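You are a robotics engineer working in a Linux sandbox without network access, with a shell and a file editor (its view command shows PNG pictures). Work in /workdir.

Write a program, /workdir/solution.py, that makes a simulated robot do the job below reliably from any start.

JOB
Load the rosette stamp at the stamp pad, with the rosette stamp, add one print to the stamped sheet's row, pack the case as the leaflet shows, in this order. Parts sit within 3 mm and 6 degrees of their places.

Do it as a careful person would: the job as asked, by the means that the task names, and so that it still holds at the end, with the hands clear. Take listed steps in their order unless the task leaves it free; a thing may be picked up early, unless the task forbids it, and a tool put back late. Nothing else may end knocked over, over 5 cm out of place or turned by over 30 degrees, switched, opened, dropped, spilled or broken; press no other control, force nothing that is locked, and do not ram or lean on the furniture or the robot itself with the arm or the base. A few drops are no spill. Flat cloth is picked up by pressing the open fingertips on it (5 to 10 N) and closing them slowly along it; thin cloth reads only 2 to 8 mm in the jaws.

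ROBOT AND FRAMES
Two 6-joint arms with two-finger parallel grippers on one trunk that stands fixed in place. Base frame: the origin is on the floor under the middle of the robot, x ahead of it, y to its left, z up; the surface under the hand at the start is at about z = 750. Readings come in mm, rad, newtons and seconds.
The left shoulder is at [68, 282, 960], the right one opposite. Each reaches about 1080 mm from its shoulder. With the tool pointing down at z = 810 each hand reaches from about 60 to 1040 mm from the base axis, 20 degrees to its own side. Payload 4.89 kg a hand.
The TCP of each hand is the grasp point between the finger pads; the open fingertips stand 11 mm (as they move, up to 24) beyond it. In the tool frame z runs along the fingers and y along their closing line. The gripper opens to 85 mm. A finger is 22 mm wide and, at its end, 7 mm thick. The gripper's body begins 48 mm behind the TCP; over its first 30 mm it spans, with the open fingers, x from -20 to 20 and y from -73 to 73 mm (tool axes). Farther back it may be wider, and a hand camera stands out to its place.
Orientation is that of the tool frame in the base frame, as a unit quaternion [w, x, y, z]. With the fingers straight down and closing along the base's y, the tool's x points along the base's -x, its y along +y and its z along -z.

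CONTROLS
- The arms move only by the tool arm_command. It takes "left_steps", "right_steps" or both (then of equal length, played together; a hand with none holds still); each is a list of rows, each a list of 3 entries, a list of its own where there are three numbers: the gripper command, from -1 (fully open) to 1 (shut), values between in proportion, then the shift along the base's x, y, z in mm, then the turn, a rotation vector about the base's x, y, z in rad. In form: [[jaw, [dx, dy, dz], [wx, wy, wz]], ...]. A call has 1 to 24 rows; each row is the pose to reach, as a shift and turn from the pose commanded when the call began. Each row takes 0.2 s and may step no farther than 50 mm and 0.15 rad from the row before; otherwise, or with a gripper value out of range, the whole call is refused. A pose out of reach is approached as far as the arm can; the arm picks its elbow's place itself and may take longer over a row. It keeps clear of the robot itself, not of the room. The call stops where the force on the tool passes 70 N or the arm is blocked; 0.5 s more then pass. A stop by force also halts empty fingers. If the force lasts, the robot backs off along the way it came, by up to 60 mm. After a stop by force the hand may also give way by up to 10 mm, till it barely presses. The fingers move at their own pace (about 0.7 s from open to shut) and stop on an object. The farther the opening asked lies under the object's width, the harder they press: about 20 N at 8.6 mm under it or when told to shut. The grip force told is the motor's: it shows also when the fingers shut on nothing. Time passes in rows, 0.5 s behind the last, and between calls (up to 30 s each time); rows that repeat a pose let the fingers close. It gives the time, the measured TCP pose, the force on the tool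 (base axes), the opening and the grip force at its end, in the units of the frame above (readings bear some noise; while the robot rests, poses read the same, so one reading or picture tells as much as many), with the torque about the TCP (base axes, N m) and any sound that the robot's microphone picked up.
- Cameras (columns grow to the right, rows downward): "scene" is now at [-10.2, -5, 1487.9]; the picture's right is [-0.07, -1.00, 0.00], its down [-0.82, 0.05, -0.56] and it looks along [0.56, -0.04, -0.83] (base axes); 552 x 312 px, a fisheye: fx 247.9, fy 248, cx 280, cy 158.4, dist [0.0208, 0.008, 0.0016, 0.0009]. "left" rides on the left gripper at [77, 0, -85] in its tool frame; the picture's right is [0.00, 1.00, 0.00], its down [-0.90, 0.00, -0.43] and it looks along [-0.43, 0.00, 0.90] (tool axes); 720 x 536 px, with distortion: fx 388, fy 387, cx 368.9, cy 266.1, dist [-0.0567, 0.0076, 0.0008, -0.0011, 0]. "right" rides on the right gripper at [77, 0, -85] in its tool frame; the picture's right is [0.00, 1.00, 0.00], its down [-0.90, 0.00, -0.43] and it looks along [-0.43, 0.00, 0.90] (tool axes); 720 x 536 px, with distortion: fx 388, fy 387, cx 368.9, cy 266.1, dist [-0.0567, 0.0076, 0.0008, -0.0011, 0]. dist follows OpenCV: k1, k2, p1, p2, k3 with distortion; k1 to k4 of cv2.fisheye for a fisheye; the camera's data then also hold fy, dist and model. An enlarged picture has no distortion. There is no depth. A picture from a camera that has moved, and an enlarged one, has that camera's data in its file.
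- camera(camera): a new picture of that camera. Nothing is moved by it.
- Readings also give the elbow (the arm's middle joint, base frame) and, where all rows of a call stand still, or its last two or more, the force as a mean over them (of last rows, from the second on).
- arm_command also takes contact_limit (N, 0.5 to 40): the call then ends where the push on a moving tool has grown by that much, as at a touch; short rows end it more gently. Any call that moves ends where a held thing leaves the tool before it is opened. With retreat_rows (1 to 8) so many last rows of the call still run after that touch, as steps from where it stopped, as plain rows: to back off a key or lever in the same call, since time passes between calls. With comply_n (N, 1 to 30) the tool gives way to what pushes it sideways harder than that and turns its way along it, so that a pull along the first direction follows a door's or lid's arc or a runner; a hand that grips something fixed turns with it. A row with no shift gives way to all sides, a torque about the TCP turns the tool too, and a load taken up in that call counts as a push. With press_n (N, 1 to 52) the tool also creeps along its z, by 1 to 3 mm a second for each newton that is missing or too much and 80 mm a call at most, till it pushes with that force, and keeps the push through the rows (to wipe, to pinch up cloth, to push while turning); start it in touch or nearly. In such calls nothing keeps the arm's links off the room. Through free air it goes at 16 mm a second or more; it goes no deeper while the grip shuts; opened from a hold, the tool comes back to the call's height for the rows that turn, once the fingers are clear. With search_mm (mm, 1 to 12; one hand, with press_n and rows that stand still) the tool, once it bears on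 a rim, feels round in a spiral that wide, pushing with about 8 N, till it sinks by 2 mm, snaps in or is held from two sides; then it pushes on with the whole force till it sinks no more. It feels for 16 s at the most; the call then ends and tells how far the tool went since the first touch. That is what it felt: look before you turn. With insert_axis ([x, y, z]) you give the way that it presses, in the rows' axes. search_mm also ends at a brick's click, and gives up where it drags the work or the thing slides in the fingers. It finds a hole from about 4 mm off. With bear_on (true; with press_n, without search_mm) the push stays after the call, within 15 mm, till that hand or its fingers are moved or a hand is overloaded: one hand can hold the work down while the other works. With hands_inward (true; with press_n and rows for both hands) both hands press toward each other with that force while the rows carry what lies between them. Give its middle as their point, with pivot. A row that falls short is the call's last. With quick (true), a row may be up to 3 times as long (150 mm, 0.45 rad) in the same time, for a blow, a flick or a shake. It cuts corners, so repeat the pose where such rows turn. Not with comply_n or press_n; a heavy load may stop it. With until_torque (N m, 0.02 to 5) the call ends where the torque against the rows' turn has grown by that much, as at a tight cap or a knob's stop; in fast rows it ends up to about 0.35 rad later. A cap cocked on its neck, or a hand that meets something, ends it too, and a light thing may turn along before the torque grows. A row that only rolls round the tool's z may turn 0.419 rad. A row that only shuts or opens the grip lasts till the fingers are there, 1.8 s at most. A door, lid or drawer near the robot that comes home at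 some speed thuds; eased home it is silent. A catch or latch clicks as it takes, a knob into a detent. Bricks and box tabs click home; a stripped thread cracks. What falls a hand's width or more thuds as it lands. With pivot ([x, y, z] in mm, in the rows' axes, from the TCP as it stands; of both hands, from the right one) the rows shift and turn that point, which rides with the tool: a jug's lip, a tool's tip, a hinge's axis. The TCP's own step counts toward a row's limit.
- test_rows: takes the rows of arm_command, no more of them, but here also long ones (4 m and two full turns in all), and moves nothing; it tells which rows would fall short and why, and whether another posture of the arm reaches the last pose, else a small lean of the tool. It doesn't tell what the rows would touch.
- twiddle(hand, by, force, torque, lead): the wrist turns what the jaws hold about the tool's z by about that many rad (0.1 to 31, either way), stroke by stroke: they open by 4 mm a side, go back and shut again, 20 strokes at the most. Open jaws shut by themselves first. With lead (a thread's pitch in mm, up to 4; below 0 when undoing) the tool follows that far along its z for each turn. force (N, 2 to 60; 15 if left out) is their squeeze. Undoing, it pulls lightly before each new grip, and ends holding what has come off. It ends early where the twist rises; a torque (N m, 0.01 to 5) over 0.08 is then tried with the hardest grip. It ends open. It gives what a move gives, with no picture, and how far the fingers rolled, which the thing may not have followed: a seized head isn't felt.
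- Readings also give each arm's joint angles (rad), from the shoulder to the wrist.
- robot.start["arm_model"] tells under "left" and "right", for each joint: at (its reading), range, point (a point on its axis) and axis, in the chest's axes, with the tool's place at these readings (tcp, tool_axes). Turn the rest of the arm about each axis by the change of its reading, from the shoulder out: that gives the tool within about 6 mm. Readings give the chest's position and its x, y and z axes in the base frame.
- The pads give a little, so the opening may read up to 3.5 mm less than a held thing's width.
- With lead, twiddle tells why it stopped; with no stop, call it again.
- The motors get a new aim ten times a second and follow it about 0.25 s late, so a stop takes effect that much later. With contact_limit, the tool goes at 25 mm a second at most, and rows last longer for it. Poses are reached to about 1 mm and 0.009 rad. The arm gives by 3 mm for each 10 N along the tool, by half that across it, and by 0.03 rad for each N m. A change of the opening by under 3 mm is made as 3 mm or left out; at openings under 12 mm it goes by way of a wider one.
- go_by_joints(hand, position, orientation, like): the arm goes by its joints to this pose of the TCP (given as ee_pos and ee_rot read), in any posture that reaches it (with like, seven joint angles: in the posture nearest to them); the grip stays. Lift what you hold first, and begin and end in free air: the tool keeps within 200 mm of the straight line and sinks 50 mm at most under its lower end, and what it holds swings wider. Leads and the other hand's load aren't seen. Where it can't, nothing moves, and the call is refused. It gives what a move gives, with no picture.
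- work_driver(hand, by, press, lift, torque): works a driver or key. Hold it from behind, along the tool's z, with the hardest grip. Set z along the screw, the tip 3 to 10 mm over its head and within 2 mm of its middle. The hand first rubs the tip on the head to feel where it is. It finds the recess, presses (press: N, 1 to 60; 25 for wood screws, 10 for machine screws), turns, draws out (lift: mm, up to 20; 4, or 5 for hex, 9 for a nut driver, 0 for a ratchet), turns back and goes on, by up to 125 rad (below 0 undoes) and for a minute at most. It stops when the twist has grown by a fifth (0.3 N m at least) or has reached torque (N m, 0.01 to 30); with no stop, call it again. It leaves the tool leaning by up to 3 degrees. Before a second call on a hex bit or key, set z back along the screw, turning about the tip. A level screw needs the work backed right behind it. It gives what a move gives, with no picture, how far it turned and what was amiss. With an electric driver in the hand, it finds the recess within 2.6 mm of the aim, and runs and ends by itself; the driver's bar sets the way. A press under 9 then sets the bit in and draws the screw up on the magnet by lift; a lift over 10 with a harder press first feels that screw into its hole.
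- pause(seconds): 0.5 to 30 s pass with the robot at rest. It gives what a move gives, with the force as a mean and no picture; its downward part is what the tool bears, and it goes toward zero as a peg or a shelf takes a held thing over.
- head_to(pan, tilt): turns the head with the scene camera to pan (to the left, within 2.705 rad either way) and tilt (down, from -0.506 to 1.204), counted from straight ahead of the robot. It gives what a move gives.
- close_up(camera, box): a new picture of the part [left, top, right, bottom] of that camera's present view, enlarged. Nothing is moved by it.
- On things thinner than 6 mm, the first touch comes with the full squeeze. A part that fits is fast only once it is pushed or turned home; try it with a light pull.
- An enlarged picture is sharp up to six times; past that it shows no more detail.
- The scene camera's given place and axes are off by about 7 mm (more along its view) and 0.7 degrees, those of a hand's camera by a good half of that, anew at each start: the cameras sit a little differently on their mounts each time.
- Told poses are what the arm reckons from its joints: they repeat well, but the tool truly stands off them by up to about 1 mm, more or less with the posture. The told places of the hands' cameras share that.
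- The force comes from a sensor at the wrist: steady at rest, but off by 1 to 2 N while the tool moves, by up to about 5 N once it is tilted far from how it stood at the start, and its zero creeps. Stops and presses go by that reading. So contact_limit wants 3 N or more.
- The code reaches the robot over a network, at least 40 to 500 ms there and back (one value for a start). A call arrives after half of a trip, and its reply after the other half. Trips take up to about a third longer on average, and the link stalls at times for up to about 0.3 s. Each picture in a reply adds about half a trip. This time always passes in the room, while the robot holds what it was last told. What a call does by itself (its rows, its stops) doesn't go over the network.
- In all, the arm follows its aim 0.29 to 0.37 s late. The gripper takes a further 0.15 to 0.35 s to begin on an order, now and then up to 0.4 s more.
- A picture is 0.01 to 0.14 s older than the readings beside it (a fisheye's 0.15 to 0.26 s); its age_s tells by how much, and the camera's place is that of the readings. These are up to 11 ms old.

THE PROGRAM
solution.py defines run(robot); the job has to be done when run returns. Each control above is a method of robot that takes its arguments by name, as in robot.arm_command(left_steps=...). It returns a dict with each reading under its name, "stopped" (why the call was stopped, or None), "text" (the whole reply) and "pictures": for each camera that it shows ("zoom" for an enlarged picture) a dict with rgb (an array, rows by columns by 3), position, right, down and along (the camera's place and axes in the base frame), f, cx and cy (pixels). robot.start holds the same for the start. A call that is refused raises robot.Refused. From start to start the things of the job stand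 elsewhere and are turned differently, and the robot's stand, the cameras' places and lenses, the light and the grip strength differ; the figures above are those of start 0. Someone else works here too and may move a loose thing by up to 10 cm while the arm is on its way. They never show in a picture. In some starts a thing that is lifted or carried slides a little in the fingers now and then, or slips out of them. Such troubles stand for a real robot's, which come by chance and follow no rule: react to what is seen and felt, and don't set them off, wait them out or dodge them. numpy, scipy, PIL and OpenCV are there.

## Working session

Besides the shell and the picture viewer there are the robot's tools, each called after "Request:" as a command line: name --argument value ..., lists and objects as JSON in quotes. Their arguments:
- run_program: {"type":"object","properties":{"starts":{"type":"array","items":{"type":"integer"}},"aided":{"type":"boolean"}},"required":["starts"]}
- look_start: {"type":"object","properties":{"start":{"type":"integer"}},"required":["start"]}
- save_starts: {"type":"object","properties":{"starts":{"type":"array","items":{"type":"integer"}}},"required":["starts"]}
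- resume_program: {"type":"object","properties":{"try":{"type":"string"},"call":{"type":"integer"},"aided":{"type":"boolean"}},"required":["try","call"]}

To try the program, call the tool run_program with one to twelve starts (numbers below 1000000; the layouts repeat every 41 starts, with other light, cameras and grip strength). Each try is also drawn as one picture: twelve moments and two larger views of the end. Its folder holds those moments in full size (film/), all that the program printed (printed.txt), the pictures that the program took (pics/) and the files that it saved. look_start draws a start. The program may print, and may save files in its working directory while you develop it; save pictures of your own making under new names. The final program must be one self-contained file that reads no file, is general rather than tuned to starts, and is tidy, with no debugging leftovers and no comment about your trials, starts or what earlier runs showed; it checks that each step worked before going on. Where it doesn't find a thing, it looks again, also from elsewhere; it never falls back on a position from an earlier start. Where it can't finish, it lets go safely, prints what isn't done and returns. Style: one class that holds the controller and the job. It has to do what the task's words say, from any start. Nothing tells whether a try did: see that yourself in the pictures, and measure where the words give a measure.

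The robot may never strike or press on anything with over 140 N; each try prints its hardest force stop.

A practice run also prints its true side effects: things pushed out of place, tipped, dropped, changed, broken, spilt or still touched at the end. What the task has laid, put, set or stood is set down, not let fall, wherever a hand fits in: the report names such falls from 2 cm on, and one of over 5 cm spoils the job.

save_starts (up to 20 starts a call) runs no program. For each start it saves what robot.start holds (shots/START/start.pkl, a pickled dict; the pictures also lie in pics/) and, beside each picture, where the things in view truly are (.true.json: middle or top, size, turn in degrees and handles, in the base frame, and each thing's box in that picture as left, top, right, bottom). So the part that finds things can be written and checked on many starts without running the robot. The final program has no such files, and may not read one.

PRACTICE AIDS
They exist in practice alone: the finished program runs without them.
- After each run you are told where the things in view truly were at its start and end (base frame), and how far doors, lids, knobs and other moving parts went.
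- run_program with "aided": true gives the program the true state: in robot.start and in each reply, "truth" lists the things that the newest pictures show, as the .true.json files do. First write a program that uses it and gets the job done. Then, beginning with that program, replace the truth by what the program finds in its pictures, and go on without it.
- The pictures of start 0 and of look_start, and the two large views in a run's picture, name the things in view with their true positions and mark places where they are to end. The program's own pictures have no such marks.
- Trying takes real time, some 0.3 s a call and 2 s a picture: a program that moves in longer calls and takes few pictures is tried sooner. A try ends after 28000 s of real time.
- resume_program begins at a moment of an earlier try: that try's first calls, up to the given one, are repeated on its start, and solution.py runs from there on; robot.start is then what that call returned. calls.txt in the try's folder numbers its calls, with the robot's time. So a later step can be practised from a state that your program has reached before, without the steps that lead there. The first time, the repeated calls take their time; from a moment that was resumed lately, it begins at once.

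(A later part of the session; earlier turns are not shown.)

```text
truly, at the start (base frame, mm): rosette stamp middle [869.0, 103.0, 763.0], turned -138.0 degrees; stamp pad middle [851.0, 222.0, 757.0], turned -80.0 degrees; stamped sheet middle [772.0, -41.0, 750.0], its own corners [[624.0, 65.0, 750.0], [623.0, -145.0, 750.0], [920.0, -146.0, 750.0], [921.0, 64.0, 750.0]], 100% lying open; stamp case middle [586.0, -282.0, 756.0], turned -88.0 degrees; stamp pad lid middle [850.0, 222.0, 758.0], turned -80.0 degrees; star stamp middle [789.0, 102.0, 763.0], turned -132.0 degrees; heart stamp middle [878.0, -218.0, 767.0], turned -62.0 degrees; sun stamp middle [874.0, -264.0, 767.0], turned -98.0 degrees; moon stamp middle [878.0, -306.0, 767.0], turned -68.0 degrees; flower stamp middle [835.0, -219.0, 767.0], turned -61.0 degrees; arrow stamp middle [832.0, -306.0, 767.0], turned -78.0 degrees; clear hood middle [724.0, -298.0, 778.0], turned -88.0 degrees; invoice middle [705.0, -525.0, 750.0], its own corners [[596.0, -457.0, 750.0], [604.0, -605.0, 750.0], [814.0, -594.0, 750.0], [806.0, -446.0, 750.0]], 100% lying open; drop stamp middle [834.0, -349.0, 767.0], turned -112.0 degrees; leaf stamp middle [830.0, -267.0, 767.0], turned -65.0 degrees; picture stamp tray middle [856.0, -285.0, 756.0], turned -90.0 degrees
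truly, at the end (base frame, mm): rosette stamp middle [607.0, -287.0, 769.0], turned 93.0 degrees; stamp pad middle [584.0, -215.0, 763.0], turned -88.0 degrees; stamped sheet middle [772.0, -41.0, 750.0], its own corners [[624.0, 65.0, 750.0], [623.0, -145.0, 750.0], [920.0, -146.0, 750.0], [921.0, 64.0, 750.0]], 100% lying open; stamp case middle [587.0, -282.0, 756.0], turned -88.0 degrees; stamp pad lid middle [584.0, -215.0, 764.0], turned -88.0 degrees; star stamp middle [608.0, -320.0, 769.0], turned 128.0 degrees; heart stamp middle [610.0, -353.0, 769.0], turned -87.0 degrees; sun stamp middle [611.0, -386.0, 769.0], turned -148.0 degrees; moon stamp middle [567.0, -288.0, 769.0], turned -87.0 degrees; flower stamp middle [568.0, -322.0, 769.0], turned -160.0 degrees; arrow stamp middle [570.0, -355.0, 769.0], turned -89.0 degrees; clear hood middle [587.0, -282.0, 784.0], turned -88.0 degrees; rocker blotter middle [630.0, -715.0, 778.0], turned -84.0 degrees
truly, parts that move: red ink pad lid turns from 0 (shut) to 125 (open) degrees: -0 at the start, -0 to -0 on the way, -0 at the end
Trying again: the pad slipped out of the fingers.
Trying again: the fingers did not get down to the pad.
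Trying again: the arrow slipped out of the fingers.
The print is made and the case is packed.
real 938 cpu 74

start 140: the program ran to its end; ended at 1161 s after 430 calls; force stops 0; side effects: none; picture: runs/029_start140/film.png
truly, at the start (base frame, mm): rosette stamp middle [909.0, 263.0, 763.0], turned -116.0 degrees; stamp pad middle [883.0, 400.0, 757.0], turned -60.0 degrees; stamped sheet middle [822.0, 109.0, 750.0], its own corners [[674.0, 215.0, 750.0], [673.0, 5.0, 750.0], [970.0, 4.0, 750.0], [971.0, 214.0, 750.0]], 100% lying open; stamp case middle [602.0, -152.0, 756.0], turned -79.0 degrees; stamp pad lid middle [882.0, 400.0, 758.0], turned -60.0 degrees; star stamp middle [786.0, 247.0, 763.0], turned -164.0 degrees; heart stamp middle [923.0, -72.0, 767.0], turned -59.0 degrees; sun stamp middle [922.0, -118.0, 767.0], turned -95.0 degrees; moon stamp middle [927.0, -160.0, 767.0], turned -65.0 degrees; flower stamp middle [880.0, -75.0, 767.0], turned -59.0 degrees; arrow stamp middle [881.0, -162.0, 767.0], turned -75.0 degrees; clear hood middle [781.0, -130.0, 778.0], turned -92.0 degrees; leaf stamp middle [877.0, -123.0, 767.0], turned -62.0 degrees; drop stamp middle [885.0, -205.0, 767.0], turned -110.0 degrees; invoice middle [755.0, -375.0, 750.0], its own corners [[646.0, -307.0, 750.0], [654.0, -455.0, 750.0], [864.0, -444.0, 750.0], [856.0, -296.0, 750.0]], 100% lying open; picture stamp tray middle [904.0, -140.0, 756.0], turned -88.0 degrees
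truly, at the end (base frame, mm): rosette stamp middle [623.0, -154.0, 769.0], turned 101.0 degrees; stamp pad middle [589.0, -86.0, 763.0], turned -80.0 degrees; stamped sheet middle [822.0, 110.0, 750.0], its own corners [[674.0, 215.0, 750.0], [673.0, 5.0, 750.0], [970.0, 4.0, 750.0], [971.0, 214.0, 750.0]], 100% lying open; stamp case middle [602.0, -152.0, 756.0], turned -79.0 degrees; stamp pad lid middle [588.0, -86.0, 764.0], turned -80.0 degrees; star stamp middle [629.0, -186.0, 769.0], turned -152.0 degrees; heart stamp middle [636.0, -218.0, 769.0], turned -79.0 degrees; sun stamp middle [959.0, -88.0, 764.0], turned -154.0 degrees; clear hood middle [782.0, -129.0, 778.0], turned -92.0 degrees
truly, parts that move: red ink pad lid turns from 0 (shut) to 125 (open) degrees: -0 at the start, -0 to -0 on the way, -0 at the end; phrase stamp wheel turns from 0 (shut) to 270 (open) degrees: 0 at the start, 0 to 0 on the way, 0 at the end; pre-inked stamp top slides from 0 (shut) to 8 (open) mm: -0 at the start, -0 to -0 on the way, -0 at the end; blue ink pad lid turns from 0 (shut) to 125 (open) degrees: -0 at the start, -0 to -0 on the way, -0 at the end
Trying again: the pad slipped out of the fingers.
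Trying again: the rosette slipped out of the fingers.
Trying again: the star slipped out of the fingers.
Trying again: the sun slipped out of the fingers.
Trying again: the fingers did not close on the sun.
Trying again: the sun slipped out of the fingers.
Trying again: the sun is nowhere to be seen.
Trying again: the sun is nowhere to be seen.
Trying again: the sun is nowhere to be seen.
Trying again: the sun is nowhere to be seen.
Trying again: the sun is nowhere to be seen.
Trying again: the sun is nowhere to be seen.
Stopped: the sun is nowhere to be seen.
Not done: pack the sun; pack the moon; pack the flower; pack the arrow; check the contents and put the hood on.
real 1523 cpu 254

start 141: the program ran to its end; ended at 1007 s after 516 calls; force stops 0; side effects: none; picture: runs/029_start141/film.png
truly, at the start (base frame, mm): rosette stamp middle [911.0, 178.0, 763.0], turned -109.0 degrees; stamp pad middle [795.0, 246.0, 757.0], turned -88.0 degrees; stamped sheet middle [772.0, 9.0, 750.0], its own corners [[624.0, 115.0, 750.0], [623.0, -95.0, 750.0], [920.0, -96.0, 750.0], [921.0, 114.0, 750.0]], 100% lying open; stamp case middle [593.0, -261.0, 756.0], turned -91.0 degrees; stamp pad lid middle [794.0, 246.0, 758.0], turned -88.0 degrees; star stamp middle [723.0, 224.0, 763.0], turned -58.0 degrees; heart stamp middle [871.0, -186.0, 767.0], turned -68.0 degrees; sun stamp middle [863.0, -232.0, 767.0], turned -104.0 degrees; moon stamp middle [861.0, -273.0, 767.0], turned -75.0 degrees; flower stamp middle [829.0, -183.0, 767.0], turned -68.0 degrees; arrow stamp middle [815.0, -268.0, 767.0], turned -85.0 degrees; clear hood middle [710.0, -255.0, 778.0], turned -87.0 degrees; leaf stamp middle [818.0, -230.0, 767.0], turned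 -71.0 degrees; drop stamp middle [813.0, -312.0, 767.0], turned -119.0 degrees; picture stamp tray middle [842.0, -250.0, 756.0], turned -97.0 degrees; invoice middle [705.0, -475.0, 750.0], its own corners [[596.0, -407.0, 750.0], [604.0, -555.0, 750.0], [814.0, -544.0, 750.0], [806.0, -396.0, 750.0]], 100% lying open
truly, at the end (base frame, mm): stamp pad middle [594.0, -193.0, 763.0], turned -90.0 degrees; stamped sheet middle [772.0, 9.0, 750.0], its own corners [[624.0, 115.0, 750.0], [623.0, -95.0, 750.0], [920.0, -96.0, 750.0], [921.0, 114.0, 750.0]], 100% lying open; stamp case middle [593.0, -261.0, 756.0], turned -91.0 degrees; stamp pad lid middle [592.0, -192.0, 770.0], turned -91.0 degrees; clear hood middle [710.0, -255.0, 778.0], turned -87.0 degrees; rocker blotter middle [630.0, -665.0, 778.0], turned -84.0 degrees
truly, parts that move: red ink pad lid turns from 0 (shut) to 125 (open) degrees: -0 at the start, -0 to -0 on the way, -0 at the end; phrase stamp wheel turns from 0 (shut) to 270 (open) degrees: 0 at the start, 0 to 0 on the way, 0 at the end; pre-inked stamp top slides from 0 (shut) to 8 (open) mm: -0 at the start, -0 to -0 on the way, -0 at the end
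Trying again: the lid does not go into its place.
Trying again: the lid does not go into its place.
Trying again: the lid slipped out of the fingers.
Trying again: the lid slipped out of the fingers.
Trying again: the lid does not go into its place.
Trying again: the lid does not sit right.
Trying again: the lid does not go into its place.
Trying again: the lid does not go into its place.
Trying again: the lid does not go into its place.
Stopped: the lid does not sit right.
Not done: pack the lid; pack the rosette; pack the star; find the stamps in the tray; pack the heart; pack the sun; pack the moon; pack the flower; pack the arrow; check the contents and put the hood on.
real 1173 cpu 49

start 142: the program ran to its end; ended at 1898 s after 851 calls; force stops 0; side effects: none; picture: runs/029_start142/film.png
truly, at the start (base frame, mm): rosette stamp middle [790.0, 52.0, 763.0], turned 12.0 degrees; stamp pad middle [827.0, 166.0, 757.0], turned -89.0 degrees; stamped sheet middle [672.0, -91.0, 750.0], its own corners [[524.0, 15.0, 750.0], [523.0, -195.0, 750.0], [820.0, -196.0, 750.0], [821.0, 14.0, 750.0]], 100% lying open; stamp case middle [448.0, -338.0, 756.0], turned -105.0 degrees; stamp pad lid middle [826.0, 166.0, 758.0], turned -89.0 degrees; star stamp middle [564.0, 89.0, 763.0], turned 36.0 degrees; heart stamp middle [771.0, -240.0, 767.0], turned -68.0 degrees; sun stamp middle [763.0, -286.0, 767.0], turned -104.0 degrees; moon stamp middle [762.0, -328.0, 767.0], turned -74.0 degrees; flower stamp middle [729.0, -238.0, 767.0], turned -67.0 degrees; arrow stamp middle [716.0, -323.0, 767.0], turned -84.0 degrees; clear hood middle [613.0, -355.0, 778.0], turned -92.0 degrees; drop stamp middle [714.0, -367.0, 767.0],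 turned -118.0 degrees; leaf stamp middle [719.0, -285.0, 767.0], turned -71.0 degrees; tick stamp middle [758.0, -373.0, 767.0], turned -98.0 degrees; invoice middle [605.0, -575.0, 750.0], its own corners [[496.0, -507.0, 750.0], [504.0, -654.0, 750.0], [714.0, -644.0, 750.0], [706.0, -496.0, 750.0]], 100% lying open
truly, at the end (base frame, mm): rosette stamp middle [884.0, 87.0, 763.0], turned 22.0 degrees; stamp pad middle [438.0, -58.0, 757.0], turned -36.0 degrees; stamped sheet middle [672.0, -91.0, 750.0], its own corners [[524.0, 15.0, 750.0], [523.0, -195.0, 750.0], [820.0, -196.0, 750.0], [821.0, 14.0, 750.0]], 100% lying open; stamp case middle [448.0, -338.0, 756.0], turned -105.0 degrees; star stamp middle [564.0, 89.0, 763.0], turned 36.0 degrees; heart stamp middle [771.0, -240.0, 767.0], turned -68.0 degrees; sun stamp middle [763.0, -286.0, 767.0], turned -104.0 degrees; moon stamp middle [762.0, -328.0, 767.0], turned -74.0 degrees; flower stamp middle [729.0, -238.0, 767.0], turned -67.0 degrees; arrow stamp middle [716.0, -323.0, 767.0], turned -84.0 degrees; clear hood middle [613.0, -355.0, 778.0], turned -92.0 degrees; leaf stamp middle [719.0, -285.0, 767.0], turned -71.0 degrees; drop stamp middle [714.0, -367.0, 767.0], turned -118.0 degrees; picture stamp tray middle [742.0, -305.0, 756.0], turned -96.0 degrees; tick stamp middle [758.0, -373.0, 767.0], turned -98.0 degrees; invoice middle [605.0, -575.0, 750.0], its own corners [[496.0, -507.0, 750.0], [504.0, -654.0, 750.0], [714.0, -644.0, 750.0], [706.0, -496.0, 750.0]], 100% lying open
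truly, parts that move: phrase stamp wheel turns from 0 (shut) to 270 (open) degrees: 0 at the start, 0 to 0 on the way, 0 at the end
Trying again: the rosette is nowhere to be seen.
Trying again: the lid slipped out of the fingers.
Trying again: the rosette is nowhere to be seen.
Trying again: the rosette is nowhere to be seen.
Trying again: the fingers did not close on the rosette.
Trying again: the rosette is nowhere to be seen.
Trying again: the fingers did not close on the rosette.
Trying again: the rosette is nowhere to be seen.
Trying again: the rosette is nowhere to be seen.
Trying again: the rosette is nowhere to be seen.
Trying again: the rosette is nowhere to be seen.
Trying again: the rosette is nowhere to be seen.
Trying again: the rosette is nowhere to be seen.
Trying again: the rosette is nowhere to be seen.
Trying again: the rosette is nowhere to be seen.
Trying again: the rosette is nowhere to be seen.
Trying again: the rosette is nowhere to be seen.
Trying again: the fingers did not close on the rosette.
Trying again: the rosette is nowhere to be seen.
Trying again: the rosette is nowhere to be seen.
Trying again: the rosette is nowhere to be seen.
Trying again: the rosette is nowhere to be seen.
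Trying again: the rosette is nowhere to be seen.
Trying again: the rosette is nowhere to be seen.
Trying again: the rosette is nowhere to be seen.
Trying again: the rosette is nowhere to be seen.
Trying again: the rosette is nowhere to be seen.
Trying again: the rosette is nowhere to be seen.
Trying again: the rosette is nowhere to be seen.
Trying again: the rosette is nowhere to be seen.
Traceback (most recent call last):
  File "solution.py", line 1237, in take
    self.find(self.nearer_hand(name), name)
    ~~~~~~~~~^^^^^^^^^^^^^^^^^^^^^^^^^^^^^^
  File "solution.py", line 960, in find
    raise Setback(f"the {name} is nowhere to be seen")
          ~~~~~~~^^^^^^^^^^^^^^^^^^^^^^^^^^^^^^^^^^^^^
  File "solution.py", line 1527, in count
    if n[0]>MAXSET: raise Abort('setbacks')
                    ^^^^^^^^^^^^^^^^^^^^^^^
<run_path>.Abort: setbacks
real 2321 cpu 546

start 143: the program ran to its end; ended at 797 s after 350 calls; force stops 0; side effects: none; picture: runs/029_start143/film.png
truly, at the start (base frame, mm): rosette stamp middle [876.0, 44.0, 763.0], turned -129.0 degrees; stamp pad middle [830.0, 191.0, 757.0], turned -65.0 degrees; stamped sheet middle [772.0, -90.0, 750.0], its own corners [[624.0, 15.0, 750.0], [623.0, -195.0, 750.0], [920.0, -196.0, 750.0], [921.0, 14.0, 750.0]], 100% lying open; stamp case middle [615.0, -337.0, 756.0], turned -92.0 degrees; stamp pad lid middle [829.0, 190.0, 758.0], turned -65.0 degrees; star stamp middle [788.0, 97.0, 763.0], turned -26.0 degrees; heart stamp middle [868.0, -278.0, 767.0], turned -60.0 degrees; sun stamp middle [866.0, -325.0, 767.0], turned -96.0 degrees; moon stamp middle [870.0, -366.0, 767.0], turned -67.0 degrees; flower stamp middle [825.0, -281.0, 767.0], turned -60.0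 degrees; arrow stamp middle [824.0, -368.0, 767.0], turned -77.0 degrees; clear hood middle [732.0, -332.0, 778.0], turned -91.0 degrees; invoice middle [705.0, -575.0, 750.0], its own corners [[596.0, -507.0, 750.0], [604.0, -654.0, 750.0], [814.0, -643.0, 750.0], [806.0, -496.0, 750.0]], 100% lying open; drop stamp middle [828.0, -411.0, 767.0], turned -111.0 degrees; leaf stamp middle [821.0, -329.0, 767.0], turned -63.0 degrees; tick stamp middle [871.0, -412.0, 767.0], turned -90.0 degrees
truly, at the end (base frame, mm): rosette stamp middle [635.0, -343.0, 769.0], turned 88.0 degrees; stamp pad middle [618.0, -269.0, 763.0], turned -92.0 degrees; stamped sheet middle [772.0, -90.0, 750.0], its own corners [[624.0, 15.0, 750.0], [623.0, -195.0, 750.0], [920.0, -196.0, 750.0], [921.0, 14.0, 750.0]], 100% lying open; stamp case middle [615.0, -337.0, 756.0], turned -92.0 degrees; stamp pad lid middle [617.0, -269.0, 765.0], turned -93.0 degrees; star stamp middle [633.0, -377.0, 769.0], turned -92.0 degrees; heart stamp middle [672.0, -368.0, 761.0], turned 171.0 degrees; arrow stamp middle [824.0, -368.0, 767.0], turned -76.0 degrees; clear hood middle [732.0, -332.0, 778.0], turned -91.0 degrees; rocker blotter middle [630.0, -765.0, 778.0], turned -84.0 degrees
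truly, parts that move: red ink pad lid turns from 0 (shut) to 125 (open) degrees: -0 at the start, -0 to -0 on the way, -0 at the end; phrase stamp wheel turns from 0 (shut) to 270 (open) degrees: 0 at the start, 0 to 0 on the way, 0 at the end
Trying again: the lid slipped out of the fingers.
Trying again: the lid slipped out of the fingers.
Trying again: the lid slipped out of the fingers.
Trying again: the rosette slipped out of the fingers.
Trying again: the rosette slipped out of the fingers.
Trying again: the pad slipped out of the fingers.
Trying again: the fingers did not close on the lid.
Trying again: the rosette slipped out of the fingers.
Trying again: the heart slipped out of the fingers.
Trying again: the heart lies on its side.
Trying again: the heart lies on its side.
Trying again: the heart lies on its side.
Trying again: the heart lies on its side.
Trying again: the heart lies on its side.
Trying again: the heart lies on its side.
Trying again: the heart lies on its side.
Trying again: the heart lies on its side.
Stopped: the heart lies on its side.
Not done: pack the heart; pack the sun; pack the moon; pack the flower; pack the arrow; check the contents and put the hood on.
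real 1082 cpu 127

start 144: the program ran to its end; ended at 1042 s after 454 calls; force stops 0; side effects: none; picture: runs/029_start144/film.png
truly, at the start (base frame, mm): rosette stamp middle [850.0, 273.0, 763.0], turned -140.0 degrees; stamped sheet middle [822.0, 59.0, 750.0], its own corners [[674.0, 165.0, 750.0], [673.0, -45.0, 750.0], [970.0, -46.0, 750.0], [971.0, 164.0, 750.0]], 100% lying open; stamp case middle [599.0, -191.0, 756.0], turned -105.0 degrees; stamp pad lid middle [960.0, 316.0, 758.0], turned -41.0 degrees; star stamp middle [689.0, 237.0, 763.0], turned 156.0 degrees; sun stamp middle [915.0, -170.0, 767.0], turned -96.0 degrees; moon stamp middle [919.0, -211.0, 767.0], turned -66.0 degrees; arrow stamp middle [873.0, -213.0, 767.0], turned -76.0 degrees; clear hood middle [771.0, -201.0, 778.0], turned -86.0 degrees; invoice middle [755.0, -425.0, 750.0], its own corners [[646.0, -357.0, 750.0], [654.0, -505.0, 750.0], [864.0, -494.0, 750.0], [856.0, -346.0, 750.0]], 100% lying open; drop stamp middle [877.0, -256.0, 767.0], turned -110.0 degrees; leaf stamp middle [870.0, -174.0, 767.0], turned -63.0 degrees; tick stamp middle [921.0, -257.0, 767.0], turned -90.0 degrees; picture stamp tray middle [896.0, -191.0, 756.0], turned -88.0 degrees; red ink pad lid middle [944.0, -395.0, 764.0], turned to -0.0 degrees (shut 0.0, open 125.0); hinged ink pad middle [945.0, -395.0, 756.0], turned -86.0 degrees
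truly, at the end (base frame, mm): stamp pad middle [617.0, -125.0, 763.0], turned -106.0 degrees; stamped sheet middle [819.0, 46.0, 750.0], its own corners [[695.0, 179.0, 750.0], [652.0, -26.0, 750.0], [942.0, -88.0, 750.0], [986.0, 118.0, 750.0]], 100% lying open; stamp case middle [599.0, -191.0, 756.0], turned -105.0 degrees; stamp pad lid middle [615.0, -125.0, 764.0], turned -106.0 degrees; star stamp middle [689.0, 237.0, 763.0], turned 156.0 degrees; heart stamp middle [916.0, -123.0, 767.0], turned -60.0 degrees; sun stamp middle [915.0, -170.0, 767.0], turned -96.0 degrees; moon stamp middle [919.0, -211.0, 767.0], turned -66.0 degrees; flower stamp middle [874.0, -126.0, 767.0], turned -59.0 degrees; arrow stamp middle [873.0, -213.0, 767.0], turned -76.0 degrees; clear hood middle [771.0, -201.0, 778.0], turned -86.0 degrees
truly, parts that move: red ink pad lid turns from 0 (shut) to 125 (open) degrees: -0 at the start, -0 to -0 on the way, -0 at the end
Trying again: the pad slipped out of the fingers.
Trying again: the rosette slipped out of the fingers.
Trying again: the rosette slipped out of the fingers.
Trying again: the sheet has been moved.
Trying again: the lid slipped out of the fingers.
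Trying again: the rosette slipped out of the fingers.
Trying again: the fingers did not close on the rosette.
Trying again: the fingers did not close on the rosette.
Trying again: the rosette slipped out of the fingers.
Trying again: the rosette is nowhere to be seen.
Trying again: the rosette is nowhere to be seen.
Trying again: the rosette is nowhere to be seen.
Trying again: the rosette is nowhere to be seen.
Trying again: the rosette is nowhere to be seen.
Stopped: the rosette is nowhere to be seen.
Not done: pack the rosette; pack the star; find the stamps in the tray; pack the heart; pack the sun; pack the moon; pack the flower; pack the arrow; check the contents and put the hood on.
real 1516 cpu 262

start 145: the program ran to its end; ended at 1564 s after 602 calls; force stops 0; side effects: none; picture: runs/029_start145/film.png
truly, at the start (base frame, mm): rosette stamp middle [960.0, 215.0, 763.0], turned -49.0 degrees; stamp pad middle [823.0, 352.0, 757.0], turned -63.0 degrees; stamped sheet middle [822.0, 59.0, 750.0], its own corners [[674.0, 165.0, 750.0], [673.0, -45.0, 750.0], [970.0, -46.0, 750.0], [971.0, 164.0, 750.0]], 100% lying open; stamp case middle [638.0, -201.0, 756.0], turned -98.0 degrees; stamp pad lid middle [822.0, 351.0, 758.0], turned -63.0 degrees; star stamp middle [753.0, 238.0, 763.0], turned -166.0 degrees; sun stamp middle [921.0, -127.0, 767.0], turned -97.0 degrees; moon stamp middle [925.0, -169.0, 767.0], turned -67.0 degrees; flower stamp middle [881.0, -83.0, 767.0], turned -60.0 degrees; arrow stamp middle [879.0, -170.0, 767.0], turned -77.0 degrees; clear hood middle [785.0, -212.0, 778.0], turned -93.0 degrees; invoice middle [755.0, -425.0, 750.0], its own corners [[646.0, -357.0, 750.0], [654.0, -505.0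, 750.0], [864.0, -494.0, 750.0], [856.0, -346.0, 750.0]], 100% lying open; drop stamp middle [882.0, -213.0, 767.0], turned -111.0 degrees; leaf stamp middle [877.0, -131.0, 767.0], turned -64.0 degrees; tick stamp middle [926.0, -214.0, 767.0], turned -91.0 degrees; phrase stamp middle [780.0, -585.0, 794.0], turned -95.0 degrees
truly, at the end (base frame, mm): rosette stamp middle [555.0, 427.0, 763.0], turned -29.0 degrees; stamp pad middle [661.0, -100.0, 770.0], turned -82.0 degrees; stamped sheet middle [822.0, 59.0, 750.0], its own corners [[674.0, 164.0, 750.0], [674.0, -46.0, 750.0], [971.0, -46.0, 750.0], [971.0, 164.0, 750.0]], 100% lying open; stamp case middle [638.0, -181.0, 756.0], turned -97.0 degrees; stamp pad lid middle [646.0, -113.0, 776.0], turned -98.0 degrees; clear hood middle [785.0, -212.0, 778.0], turned -93.0 degrees
truly, parts that move: red ink pad lid turns from 0 (shut) to 125 (open) degrees: -0 at the start, -0 to -0 on the way, -0 at the end; phrase stamp wheel turns from 0 (shut) to 270 (open) degrees: 0 at the start, 0 to 0 on the way, 0 at the end; pre-inked stamp top slides from 0 (shut) to 8 (open) mm: -0 at the start, -0 to -0 on the way, -0 at the end
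Trying again: the pad slipped out of the fingers.
Trying again: the pad slipped out of the fingers.
Trying again: the rosette slipped out of the fingers.
Trying again: the rosette slipped out of the fingers.
Trying again: the rosette slipped out of the fingers.
Trying again: the lid does not go into its place.
Trying again: the case is nowhere to be seen.
Trying again: the case is nowhere to be seen.
Trying again: the lid slipped out of the fingers.
Trying again: the lid does not sit right.
Trying again: the case does not stay where it was seen.
Trying again: the case does not stay where it was seen.
Trying again: the case does not stay where it was seen.
Trying again: the case does not stay where it was seen.
Stopped: the case does not stay where it was seen.
Not done: pack the lid; pack the rosette; pack the star; find the stamps in the tray; pack the heart; pack the sun; pack the moon; pack the flower; pack the arrow; check the contents and put the hood on.
real 1902 cpu 118

start 146: the program ran to its end; ended at 1061 s after 498 calls; force stops 0; side effects: none; picture: runs/029_start146/film.png
truly, at the start (base frame, mm): rosette stamp middle [875.0, 140.0, 763.0], turned -143.0 degrees; stamp pad middle [779.0, 211.0, 757.0], turned -81.0 degrees; stamped sheet middle [772.0, -40.0, 750.0], its own corners [[624.0, 65.0, 750.0], [623.0, -145.0, 750.0], [920.0, -146.0, 750.0], [921.0, 64.0, 750.0]], 100% lying open; stamp case middle [600.0, -310.0, 756.0], turned 92.0 degrees; stamp pad lid middle [778.0, 210.0, 758.0], turned -81.0 degrees; star stamp middle [759.0, 94.0, 763.0], turned -31.0 degrees; heart stamp middle [877.0, -208.0, 767.0], turned -61.0 degrees; sun stamp middle [874.0, -254.0, 767.0], turned -97.0 degrees; moon stamp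 middle [877.0, -296.0, 767.0], turned -68.0 degrees; flower stamp middle [834.0, -210.0, 767.0], turned -61.0 degrees; arrow stamp middle [831.0, -296.0, 767.0], turned -78.0 degrees; clear hood middle [726.0, -295.0, 778.0], turned -86.0 degrees; invoice middle [705.0, -525.0, 750.0], its own corners [[596.0, -457.0, 750.0], [604.0, -604.0, 750.0], [814.0, -593.0, 750.0], [806.0, -446.0, 750.0]], 100% lying open
truly, at the end (base frame, mm): rosette stamp middle [579.0, -304.0, 769.0], turned 91.0 degrees; stamp pad middle [600.0, -377.0, 763.0], turned 93.0 degrees; stamped sheet middle [772.0, -40.0, 750.0], its own corners [[624.0, 65.0, 750.0], [623.0, -145.0, 750.0], [920.0, -146.0, 750.0], [921.0, 64.0, 750.0]], 100% lying open; stamp case middle [599.0, -309.0, 756.0], turned 92.0 degrees; stamp pad lid middle [604.0, -377.0, 764.0], turned 92.0 degrees; star stamp middle [578.0, -271.0, 769.0], turned 92.0 degrees; heart stamp middle [577.0, -239.0, 769.0], turned 91.0 degrees; sun stamp middle [576.0, -205.0, 769.0], turned -30.0 degrees; moon stamp middle [619.0, -303.0, 769.0], turned 90.0 degrees; flower stamp middle [618.0, -270.0, 769.0], turned 20.0 degrees; arrow stamp middle [618.0, -237.0, 769.0], turned 92.0 degrees; clear hood middle [599.0, -310.0, 784.0], turned -88.0 degrees; rocker blotter middle [630.0, -715.0, 778.0], turned -84.0 degrees
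truly, parts that move: red ink pad lid turns from 0 (shut) to 125 (open) degrees: -0 at the start, -0 to -0 on the way, -0 at the end; phrase stamp wheel turns from 0 (shut) to 270 (open) degrees: 0 at the start, 0 to 0 on the way, 0 at the end; pre-inked stamp top slides from 0 (shut) to 8 (open) mm: -0 at the start, -0 to -0 on the way, -0 at the end
Trying again: the rosette slipped out of the fingers.
Trying again: the fingers did not close on the rosette.
Trying again: the fingers did not close on the rosette.
Trying again: the rosette slipped out of the fingers.
Trying again: the fingers did not close on the rosette.
Trying again: the rosette slipped out of the fingers.
Trying again: the left arm was stopped: stopped in row 3 (left hand): the held thing left the tool; the commanded pose is now the measured one.
Trying again: the hood slipped out of the fingers.
Trying again: the hood slipped out of the fingers.
Trying again: the hood is not where it was seen.
Trying again: the hood slipped out of the fingers.
The print is made and the case is packed.
real 1347 cpu 160

start 147: the program ran to its end; ended at 2580 s after 840 calls; force stops 0; side effects: none; picture: runs/029_start147/film.png
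truly, at the start (base frame, mm): rosette stamp middle [957.0, 142.0, 763.0], turned -134.0 degrees; stamp pad middle [879.0, 303.0, 757.0], turned -58.0 degrees; stamped sheet middle [822.0, 9.0, 750.0], its own corners [[674.0, 115.0, 750.0], [673.0, -95.0, 750.0], [970.0, -96.0, 750.0], [971.0, 114.0, 750.0]], 100% lying open; stamp case middle [632.0, -240.0, 756.0], turned -90.0 degrees; stamp pad lid middle [878.0, 303.0, 758.0], turned -58.0 degrees; star stamp middle [799.0, 162.0, 763.0], turned -26.0 degrees; heart stamp middle [927.0, -158.0, 767.0], turned -61.0 degrees; sun stamp middle [924.0, -205.0, 767.0], turned -97.0 degrees; moon stamp middle [927.0, -246.0, 767.0], turned -68.0 degrees; flower stamp middle [884.0, -160.0, 767.0], turned -61.0 degrees; arrow stamp middle [881.0, -247.0, 767.0], turned -78.0 degrees; clear hood middle [789.0, -237.0, 778.0], turned -89.0 degrees; invoice middle [755.0, -475.0, 750.0], its own corners [[646.0, -407.0, 750.0], [654.0, -555.0, 750.0], [864.0, -544.0, 750.0], [856.0, -396.0, 750.0]], 100% lying open; drop stamp middle [884.0, -290.0, 767.0], turned -112.0 degrees; leaf stamp middle [879.0, -208.0, 767.0], turned -64.0 degrees; tick stamp middle [927.0, -292.0, 767.0], turned -91.0 degrees
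truly, at the end (base frame, mm): rosette stamp middle [634.0, 9.0, 761.0], turned -146.0 degrees; stamp pad middle [582.0, 47.0, 757.0], turned -25.0 degrees; stamped sheet middle [812.0, 0.0, 750.0], its own corners [[682.0, 127.0, 750.0], [649.0, -80.0, 750.0], [942.0, -127.0, 750.0], [975.0, 81.0, 750.0]], 100% lying open; stamp case middle [632.0, -240.0, 756.0], turned -90.0 degrees; stamp pad lid middle [656.0, 215.0, 756.0], turned -21.0 degrees; star stamp middle [799.0, 162.0, 763.0], turned -26.0 degrees; heart stamp middle [927.0, -158.0, 767.0], turned -61.0 degrees; sun stamp middle [924.0, -205.0, 767.0], turned -97.0 degrees; flower stamp middle [884.0, -160.0, 767.0], turned -61.0 degrees; arrow stamp middle [881.0, -247.0, 767.0], turned -78.0 degrees; clear hood middle [789.0, -237.0, 778.0], turned -89.0 degrees; leaf stamp middle [879.0, -208.0, 767.0], turned -64.0 degrees; drop stamp middle [884.0, -290.0, 767.0], turned -112.0 degrees; picture stamp tray middle [905.0, -225.0, 756.0], turned -90.0 degrees; tick stamp middle [927.0, -292.0, 767.0], turned -91.0 degrees; invoice middle [755.0, -475.0, 750.0], its own corners [[646.0, -407.0, 750.0], [654.0, -555.0, 750.0], [864.0, -544.0, 750.0], [856.0, -396.0, 750.0]], 100% lying open
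truly, parts that move: red ink pad lid turns from 0 (shut) to 125 (open) degrees: -0 at the start, -0 to -0 on the way, -0 at the end
Trying again: the rosette slipped out of the fingers.
Trying again: the rosette slipped out of the fingers.
Trying again: the fingers did not close on the rosette.
Trying again: the fingers did not close on the rosette.
Trying again: the fingers did not close on the rosette.
Trying again: the fingers did not close on the rosette.
Trying again: the fingers did not close on the rosette.
Trying again: the rosette is nowhere to be seen.
Trying again: the rosette is nowhere to be seen.
Trying again: the rosette is nowhere to be seen.
Trying again: the rosette is nowhere to be seen.
Trying again: the rosette is nowhere to be seen.
Trying again: the rosette is nowhere to be seen.
Trying again: the rosette is nowhere to be seen.
Trying again: the rosette is nowhere to be seen.
Trying again: the rosette is nowhere to be seen.
Trying again: the rosette is nowhere to be seen.
Trying again: the rosette is nowhere to be seen.
Trying again: the rosette is nowhere to be seen.
Trying again: the rosette is nowhere to be seen.
Trying again: the rosette is nowhere to be seen.
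Trying again: the rosette is nowhere to be seen.
Trying again: the rosette is nowhere to be seen.
Trying again: the rosette is nowhere to be seen.
Trying again: the rosette is nowhere to be seen.
Trying again: the rosette is nowhere to be seen.
Trying again: the rosette is nowhere to be seen.
Trying again: the rosette is nowhere to be seen.
Trying again: the rosette is nowhere to be seen.
Trying again: the rosette is nowhere to be seen.
Traceback (most recent call last):
  File "solution.py", line 1237, in take
    self.find(self.nearer_hand(name), name)
    ~~~~~~~~~^^^^^^^^^^^^^^^^^^^^^^^^^^^^^^
  File "solution.py", line 960, in find
    raise Setback(f"the {name} is nowhere to be seen")
          ~~~~~~~^^^^^^^^^^^^^^^^^^^^^^^^^^^^^^^^^^^^^
  File "solution.py", line 1527, in count
    if n[0]>MAXSET: raise Abort('setbacks')
                    ^^^^^^^^^^^^^^^^^^^^^^^
<run_path>.Abort: setbacks
real 3226 cpu 1058
```

```bash
cd /workdir; grep -v "^>>" runs/029_start142/trace.txt | cut -c1-140 | grep -E "rosette" | head -14; echo; grep -v "^>>" runs/029_start141/trace.txt | cut -c1-140 | grep -A34 "PLACED pad"; echo; grep -v "^>>" runs/029_start145/trace.txt | cut -c1-140 | grep -B8 -A24 "PLACED pad"
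```

```text
#33 t72 exam rosette False guess [785.5 57.0 750.0 | 0.0 t0.0] 1.00 true [816.0, 62.0] 750.0 14.0 t1
#35 t80 exam rosette False guess [566.5 93.0 750.0 | 0.0 t0.0] 1.00 true [884.0, 87.0] 750.0 22.0 t0
#37 t85 exam rosette False guess [853.0 135.0 750.0 | 0.0 t0.0] 1.00 true [884.0, 87.0] 750.0 22.0 t0
#43 t100 exam rosette False guess [789.5 195.0 750.0 | 0.0 t0.0] 1.00 true [884.0, 87.0] 750.0 22.0 t0
#45 t103 exam rosette False guess [789.5 136.5 750.0 | 0.0 t0.0] 1.00 true [884.0, 87.0] 750.0 22.0 t0
#47 t107 exam rosette False guess [789.5 172.5 750.0 | 0.0 t0.0] 1.00 true [884.0, 87.0] 750.0 22.0 t0
#51 t114 exam rosette False guess [854.5 136.0 750.0 | 0.0 t0.0] 1.00 true [884.0, 87.0] 750.0 22.0 t0
#53 t122 exam rosette False guess [773.5 -237.5 750.0 | 0.0 t0.0] 0.92 true [884.0, 87.0] 750.0 22.0 t0
#55 t133 exam rosette False guess [568.0 86.5 750.0 | 0.0 t0.0] 1.00 true [884.0, 87.0] 750.0 22.0 t0
#55 SETBACK the rosette is nowhere to be seen
#59 t140 exam rosette True [861.7 105.5 800.2 | 90.5 t110.2] 0.97 true [884.0, 87.0] 750.0 22.0 t0
#107 t249 exam rosette False guess [861.7 105.5 800.2 | 90.5 t110.2] 1.00 true [884.0, 87.0] 750.0 22.0 t0
#117 t272 exam rosette False guess [560.0 91.5 750.0 | 0.0 t0.0] 1.00 true [884.0, 87.0] 750.0 22.0 t0
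#121 t278 exam rosette False guess [773.5 -239.0 750.0 | 0.0 t0.0] 0.96 true [884.0, 87.0] 750.0 22.0 t0

#136 t275 PLACED pad True [0.07 0.04 0.71] 0.07 0.02
#138 t279 exam lid True [537.2 190.5 750.5 | -22.1 t0.0] 1.00 true [538.0, 190.0] 750.0 -22.0 t0
#138 t279 grip lid ('left', [0.0, -0.0, 0.0], [52.0, 0.0, 25.0])
#140 t283  still lid True [537.4 190.0 750.4 | -22.0 t0.0] 1.00 true [538.0, 190.0] 750.0 -22.0 t0
#145 t296  still case True [592.9 -261.1 749.9 | -90.7 t0.0] 1.00 true [593.0, -261.0] 750.0 -91.0 t0
#146 t296  hold lid [0.08 0.07 0.75] [ 0.1  -0.11  0.09] 0.90 63.2 true [593.0, -192.0] 792.0 -91.0 t0
#148 t302  feel True [-0.05 -0.34  4.89] [0.1 0.3 1.8]
#151 t305  still case True [593.0 -261.2 750.2 | -90.7 t0.0] 1.00 true [593.0, -261.0] 750.0 -91.0 t0
#152 t305  hold lid [-0.29 -0.12 -0.05] [ 0.05 -0.14 -0.01] 0.87 63.2 true [592.0, -193.0] 792.0 -91.0 t0
#154 t312  feel True [0.14 0.18 4.58] [0.7 0.2 0.8]
#156 t316  feel True [-0.06  0.38 11.28] [0.9 0.1 0.8]
#158 t320  feel True [-0.86  0.08  4.88] [0.2 0.6 1.7]
#160 t325  feel True [ 0.24 -0.82  4.28] [0.4 0.3 1.4]
#162 t330  feel True [ 1.14 -0.52  4.68] [ 0.6 -0.4  1.6]
#165 t334  still case True [592.8 -261.1 750.2 | -90.7 t0.0] 1.00 true [593.0, -261.0] 750.0 -91.0 t0
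#166 t334  hold lid [ 0.15 -0.01  0.09] [0.07 0.08 0.11] 0.87 63.2 true [593.0, -194.0] 792.0 -91.0 t0
#168 t340  feel True [ 0.48 -0.48  4.79] [ 0.8 -0.4  1.2]
#170 t344  feel True [-0.22  1.72 10.89] [1.  0.  0.7]
#172 t348  feel True [-1.32 -0.18  4.89] [0.5 0.  1.5]
#174 t354  feel True [-1.32 -0.68  4.89] [0.6 0.  1.4]
#176 t359  feel True [ 0.28 -0.88  4.59] [ 0.7 -0.2  1.3]
#178 t363  feel True [ 0.28 -1.28  4.79] [0.6 0.  1.3]
#180 t367  feel True [ 1.28  0.72 11.09] [0.4 0.5 1. ]
#183 t378  feel True [ -6.52 415.42  -7.61] [0.5 0.4 1. ]
#185 SETBACK the lid does not go into its place
#187 t385 exam lid True [537.2 189.8 750.4 | -21.9 t0.0] 1.00 true [538.0, 190.0] 750.0 -22.0 t0
#187 t385 grip lid ('left', [0.0, -0.0, 0.0], [52.0, 0.0, 25.0])
#189 t388  still lid True [537.0 189.9 750.1 | -21.9 t0.0] 1.00 true [538.0, 190.0] 750.0 -22.0 t0
#194 t401  still case True [593.0 -261.1 750.2 | -90.7 t0.0] 1.00 true [593.0, -261.0] 750.0 -91.0 t0
#195 t401  hold lid [-0.34 -0.43  0.39] [ 0.17 -0.16  0.28] 0.88 63.2 true [593.0, -194.0] 792.0 -91.0 t0
#197 t406  feel True [ 0.5   0.6  11.25] [0.6 0.5 1.7]
#200 t409  still case True [592.7 -261.0 750.0 | -90.7 t0.0] 1.00 true [593.0, -261.0] 750.0 -91.0 t0
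#201 t409  hold lid [-0.09 -0.08  0.02] [-0.02  0.03  0.11] 0.87 63.2 true [593.0, -193.0] 792.0 -91.0 t0
#203 t414  feel True [-0.55 -0.   11.42] [-0.2  0.1  1. ]
#205 t417  feel True [ 0.65  0.9  11.12] [ 0.5 -0.3  0.7]

#220 t520 exam pad True [579.0 83.0 750.5 | -29.1 t0.0] 0.84 true [579.0, 84.0] 750.0 -29.0 t0
#220 t520 grip pad ('left', [0.0, -0.0, 0.0], [-0.0, 0.0, 23.0])
#222 t526  still pad True [578.8 83.6 750.8 | -29.2 t0.0] 0.99 true [579.0, 84.0] 750.0 -29.0 t0
#227 t539  still case True [638.3 -201.4 749.8 | -97.8 t0.0] 0.93 true [638.0, -201.0] 750.0 -98.0 t0
#228 t539  hold pad [-0.01  0.15  0.34] [ 0.01 -0.21  0.08] 0.82 60.5 true [648.0, -134.0] 791.0 -97.0 t0
#230 t548  feel True [-0.46  0.21  1.07] [0.9 0.3 0.9]
#234 t557 exam pad True [647.6 -133.8 756.2 | -97.8 t0.0] 0.94 true [647.0, -133.0] 756.0 -98.0 t0
#234 t557  still case True [638.6 -201.1 749.7 | -97.8 t0.0] 1.00 true [638.0, -201.0] 750.0 -98.0 t0
#234 t557 PLACED pad True [ 0.04 -0.16  0.87] -0.05 0.02
#236 t562 exam lid True [588.1 240.3 751.3 | -29.1 t0.0] 1.00 true [588.0, 240.0] 750.0 -29.0 t0
#236 t562 grip lid ('left', [0.0, -0.0, 0.0], [52.0, 0.0, 25.0])
#238 t567  still lid True [589.1 240.2 750.3 | -29.1 t0.0] 1.00 true [588.0, 240.0] 750.0 -29.0 t0
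#243 t581  still case True [638.0 -201.8 750.2 | -97.8 t0.0] 0.97 true [638.0, -201.0] 750.0 -98.0 t0
#244 t581  hold lid [ 0.32 -0.41  0.39] [ 0.04 -0.29  0.15] 0.78 63.3 true [645.0, -132.0] 791.0 -98.0 t1
#246 t589  feel True [0.39 0.13 3.73] [0.3 0.3 1.4]
#249 t593  still case True [638.2 -201.9 750.3 | -97.7 t0.0] 0.97 true [638.0, -201.0] 750.0 -98.0 t0
#250 t593  hold lid [-0.03  0.15 -0.06] [-0.19 -0.09 -0.01] 0.74 63.3 true [645.0, -134.0] 792.0 -98.0 t0
#252 t602  feel True [-0.14 -0.1   4.82] [0.6 0.7 2.2]
#254 t607  feel True [0.16 1.2  5.32] [ 0.6 -0.1  2.2]
#256 t613  feel True [-0.44 -0.1   5.22] [ 0.6 -0.2  1.7]
#258 t618  feel True [-0.04 -1.    4.12] [0.5 0.6 0.4]
#260 t622  feel True [ 0.56  0.4  10.52] [0.7 0.5 1. ]
#263 t626  still case True [638.4 -201.8 750.1 | -97.8 t0.0] 0.96 true [638.0, -201.0] 750.0 -98.0 t0
#264 t626  hold lid [ 0.53 -0.05 -1.51] [-0.01  1.97 -0.13] 0.75 63.3 true [646.0, -133.0] 792.0 -98.0 t2
#266 t632  feel True [-0.26 -0.74 12.34] [ 0.6 -0.3  1.3]
#268 t636  feel True [ 0.44  0.96 12.84] [0.3 0.2 1.3]
#270 t640  feel True [-1.46  1.26 12.34] [0.4 0.4 1.2]
#272 t643  feel True [-1.26 -0.64 12.34] [0.9 0.6 0.3]
#274 t647  feel True [ 0.14 -0.94 12.84] [0.5 0.5 1.9]
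#276 t650  feel True [ 1.54 -1.34 12.24] [ 1.   0.7 -0.4]
#278 t654  feel True [ 1.54  0.66 11.34] [0.4 0.4 1. ]
#281 t666  feel True [ -4.76 400.26  -7.56] [0.8 0.3 0.9]
#283 SETBACK the lid does not go into its place
```

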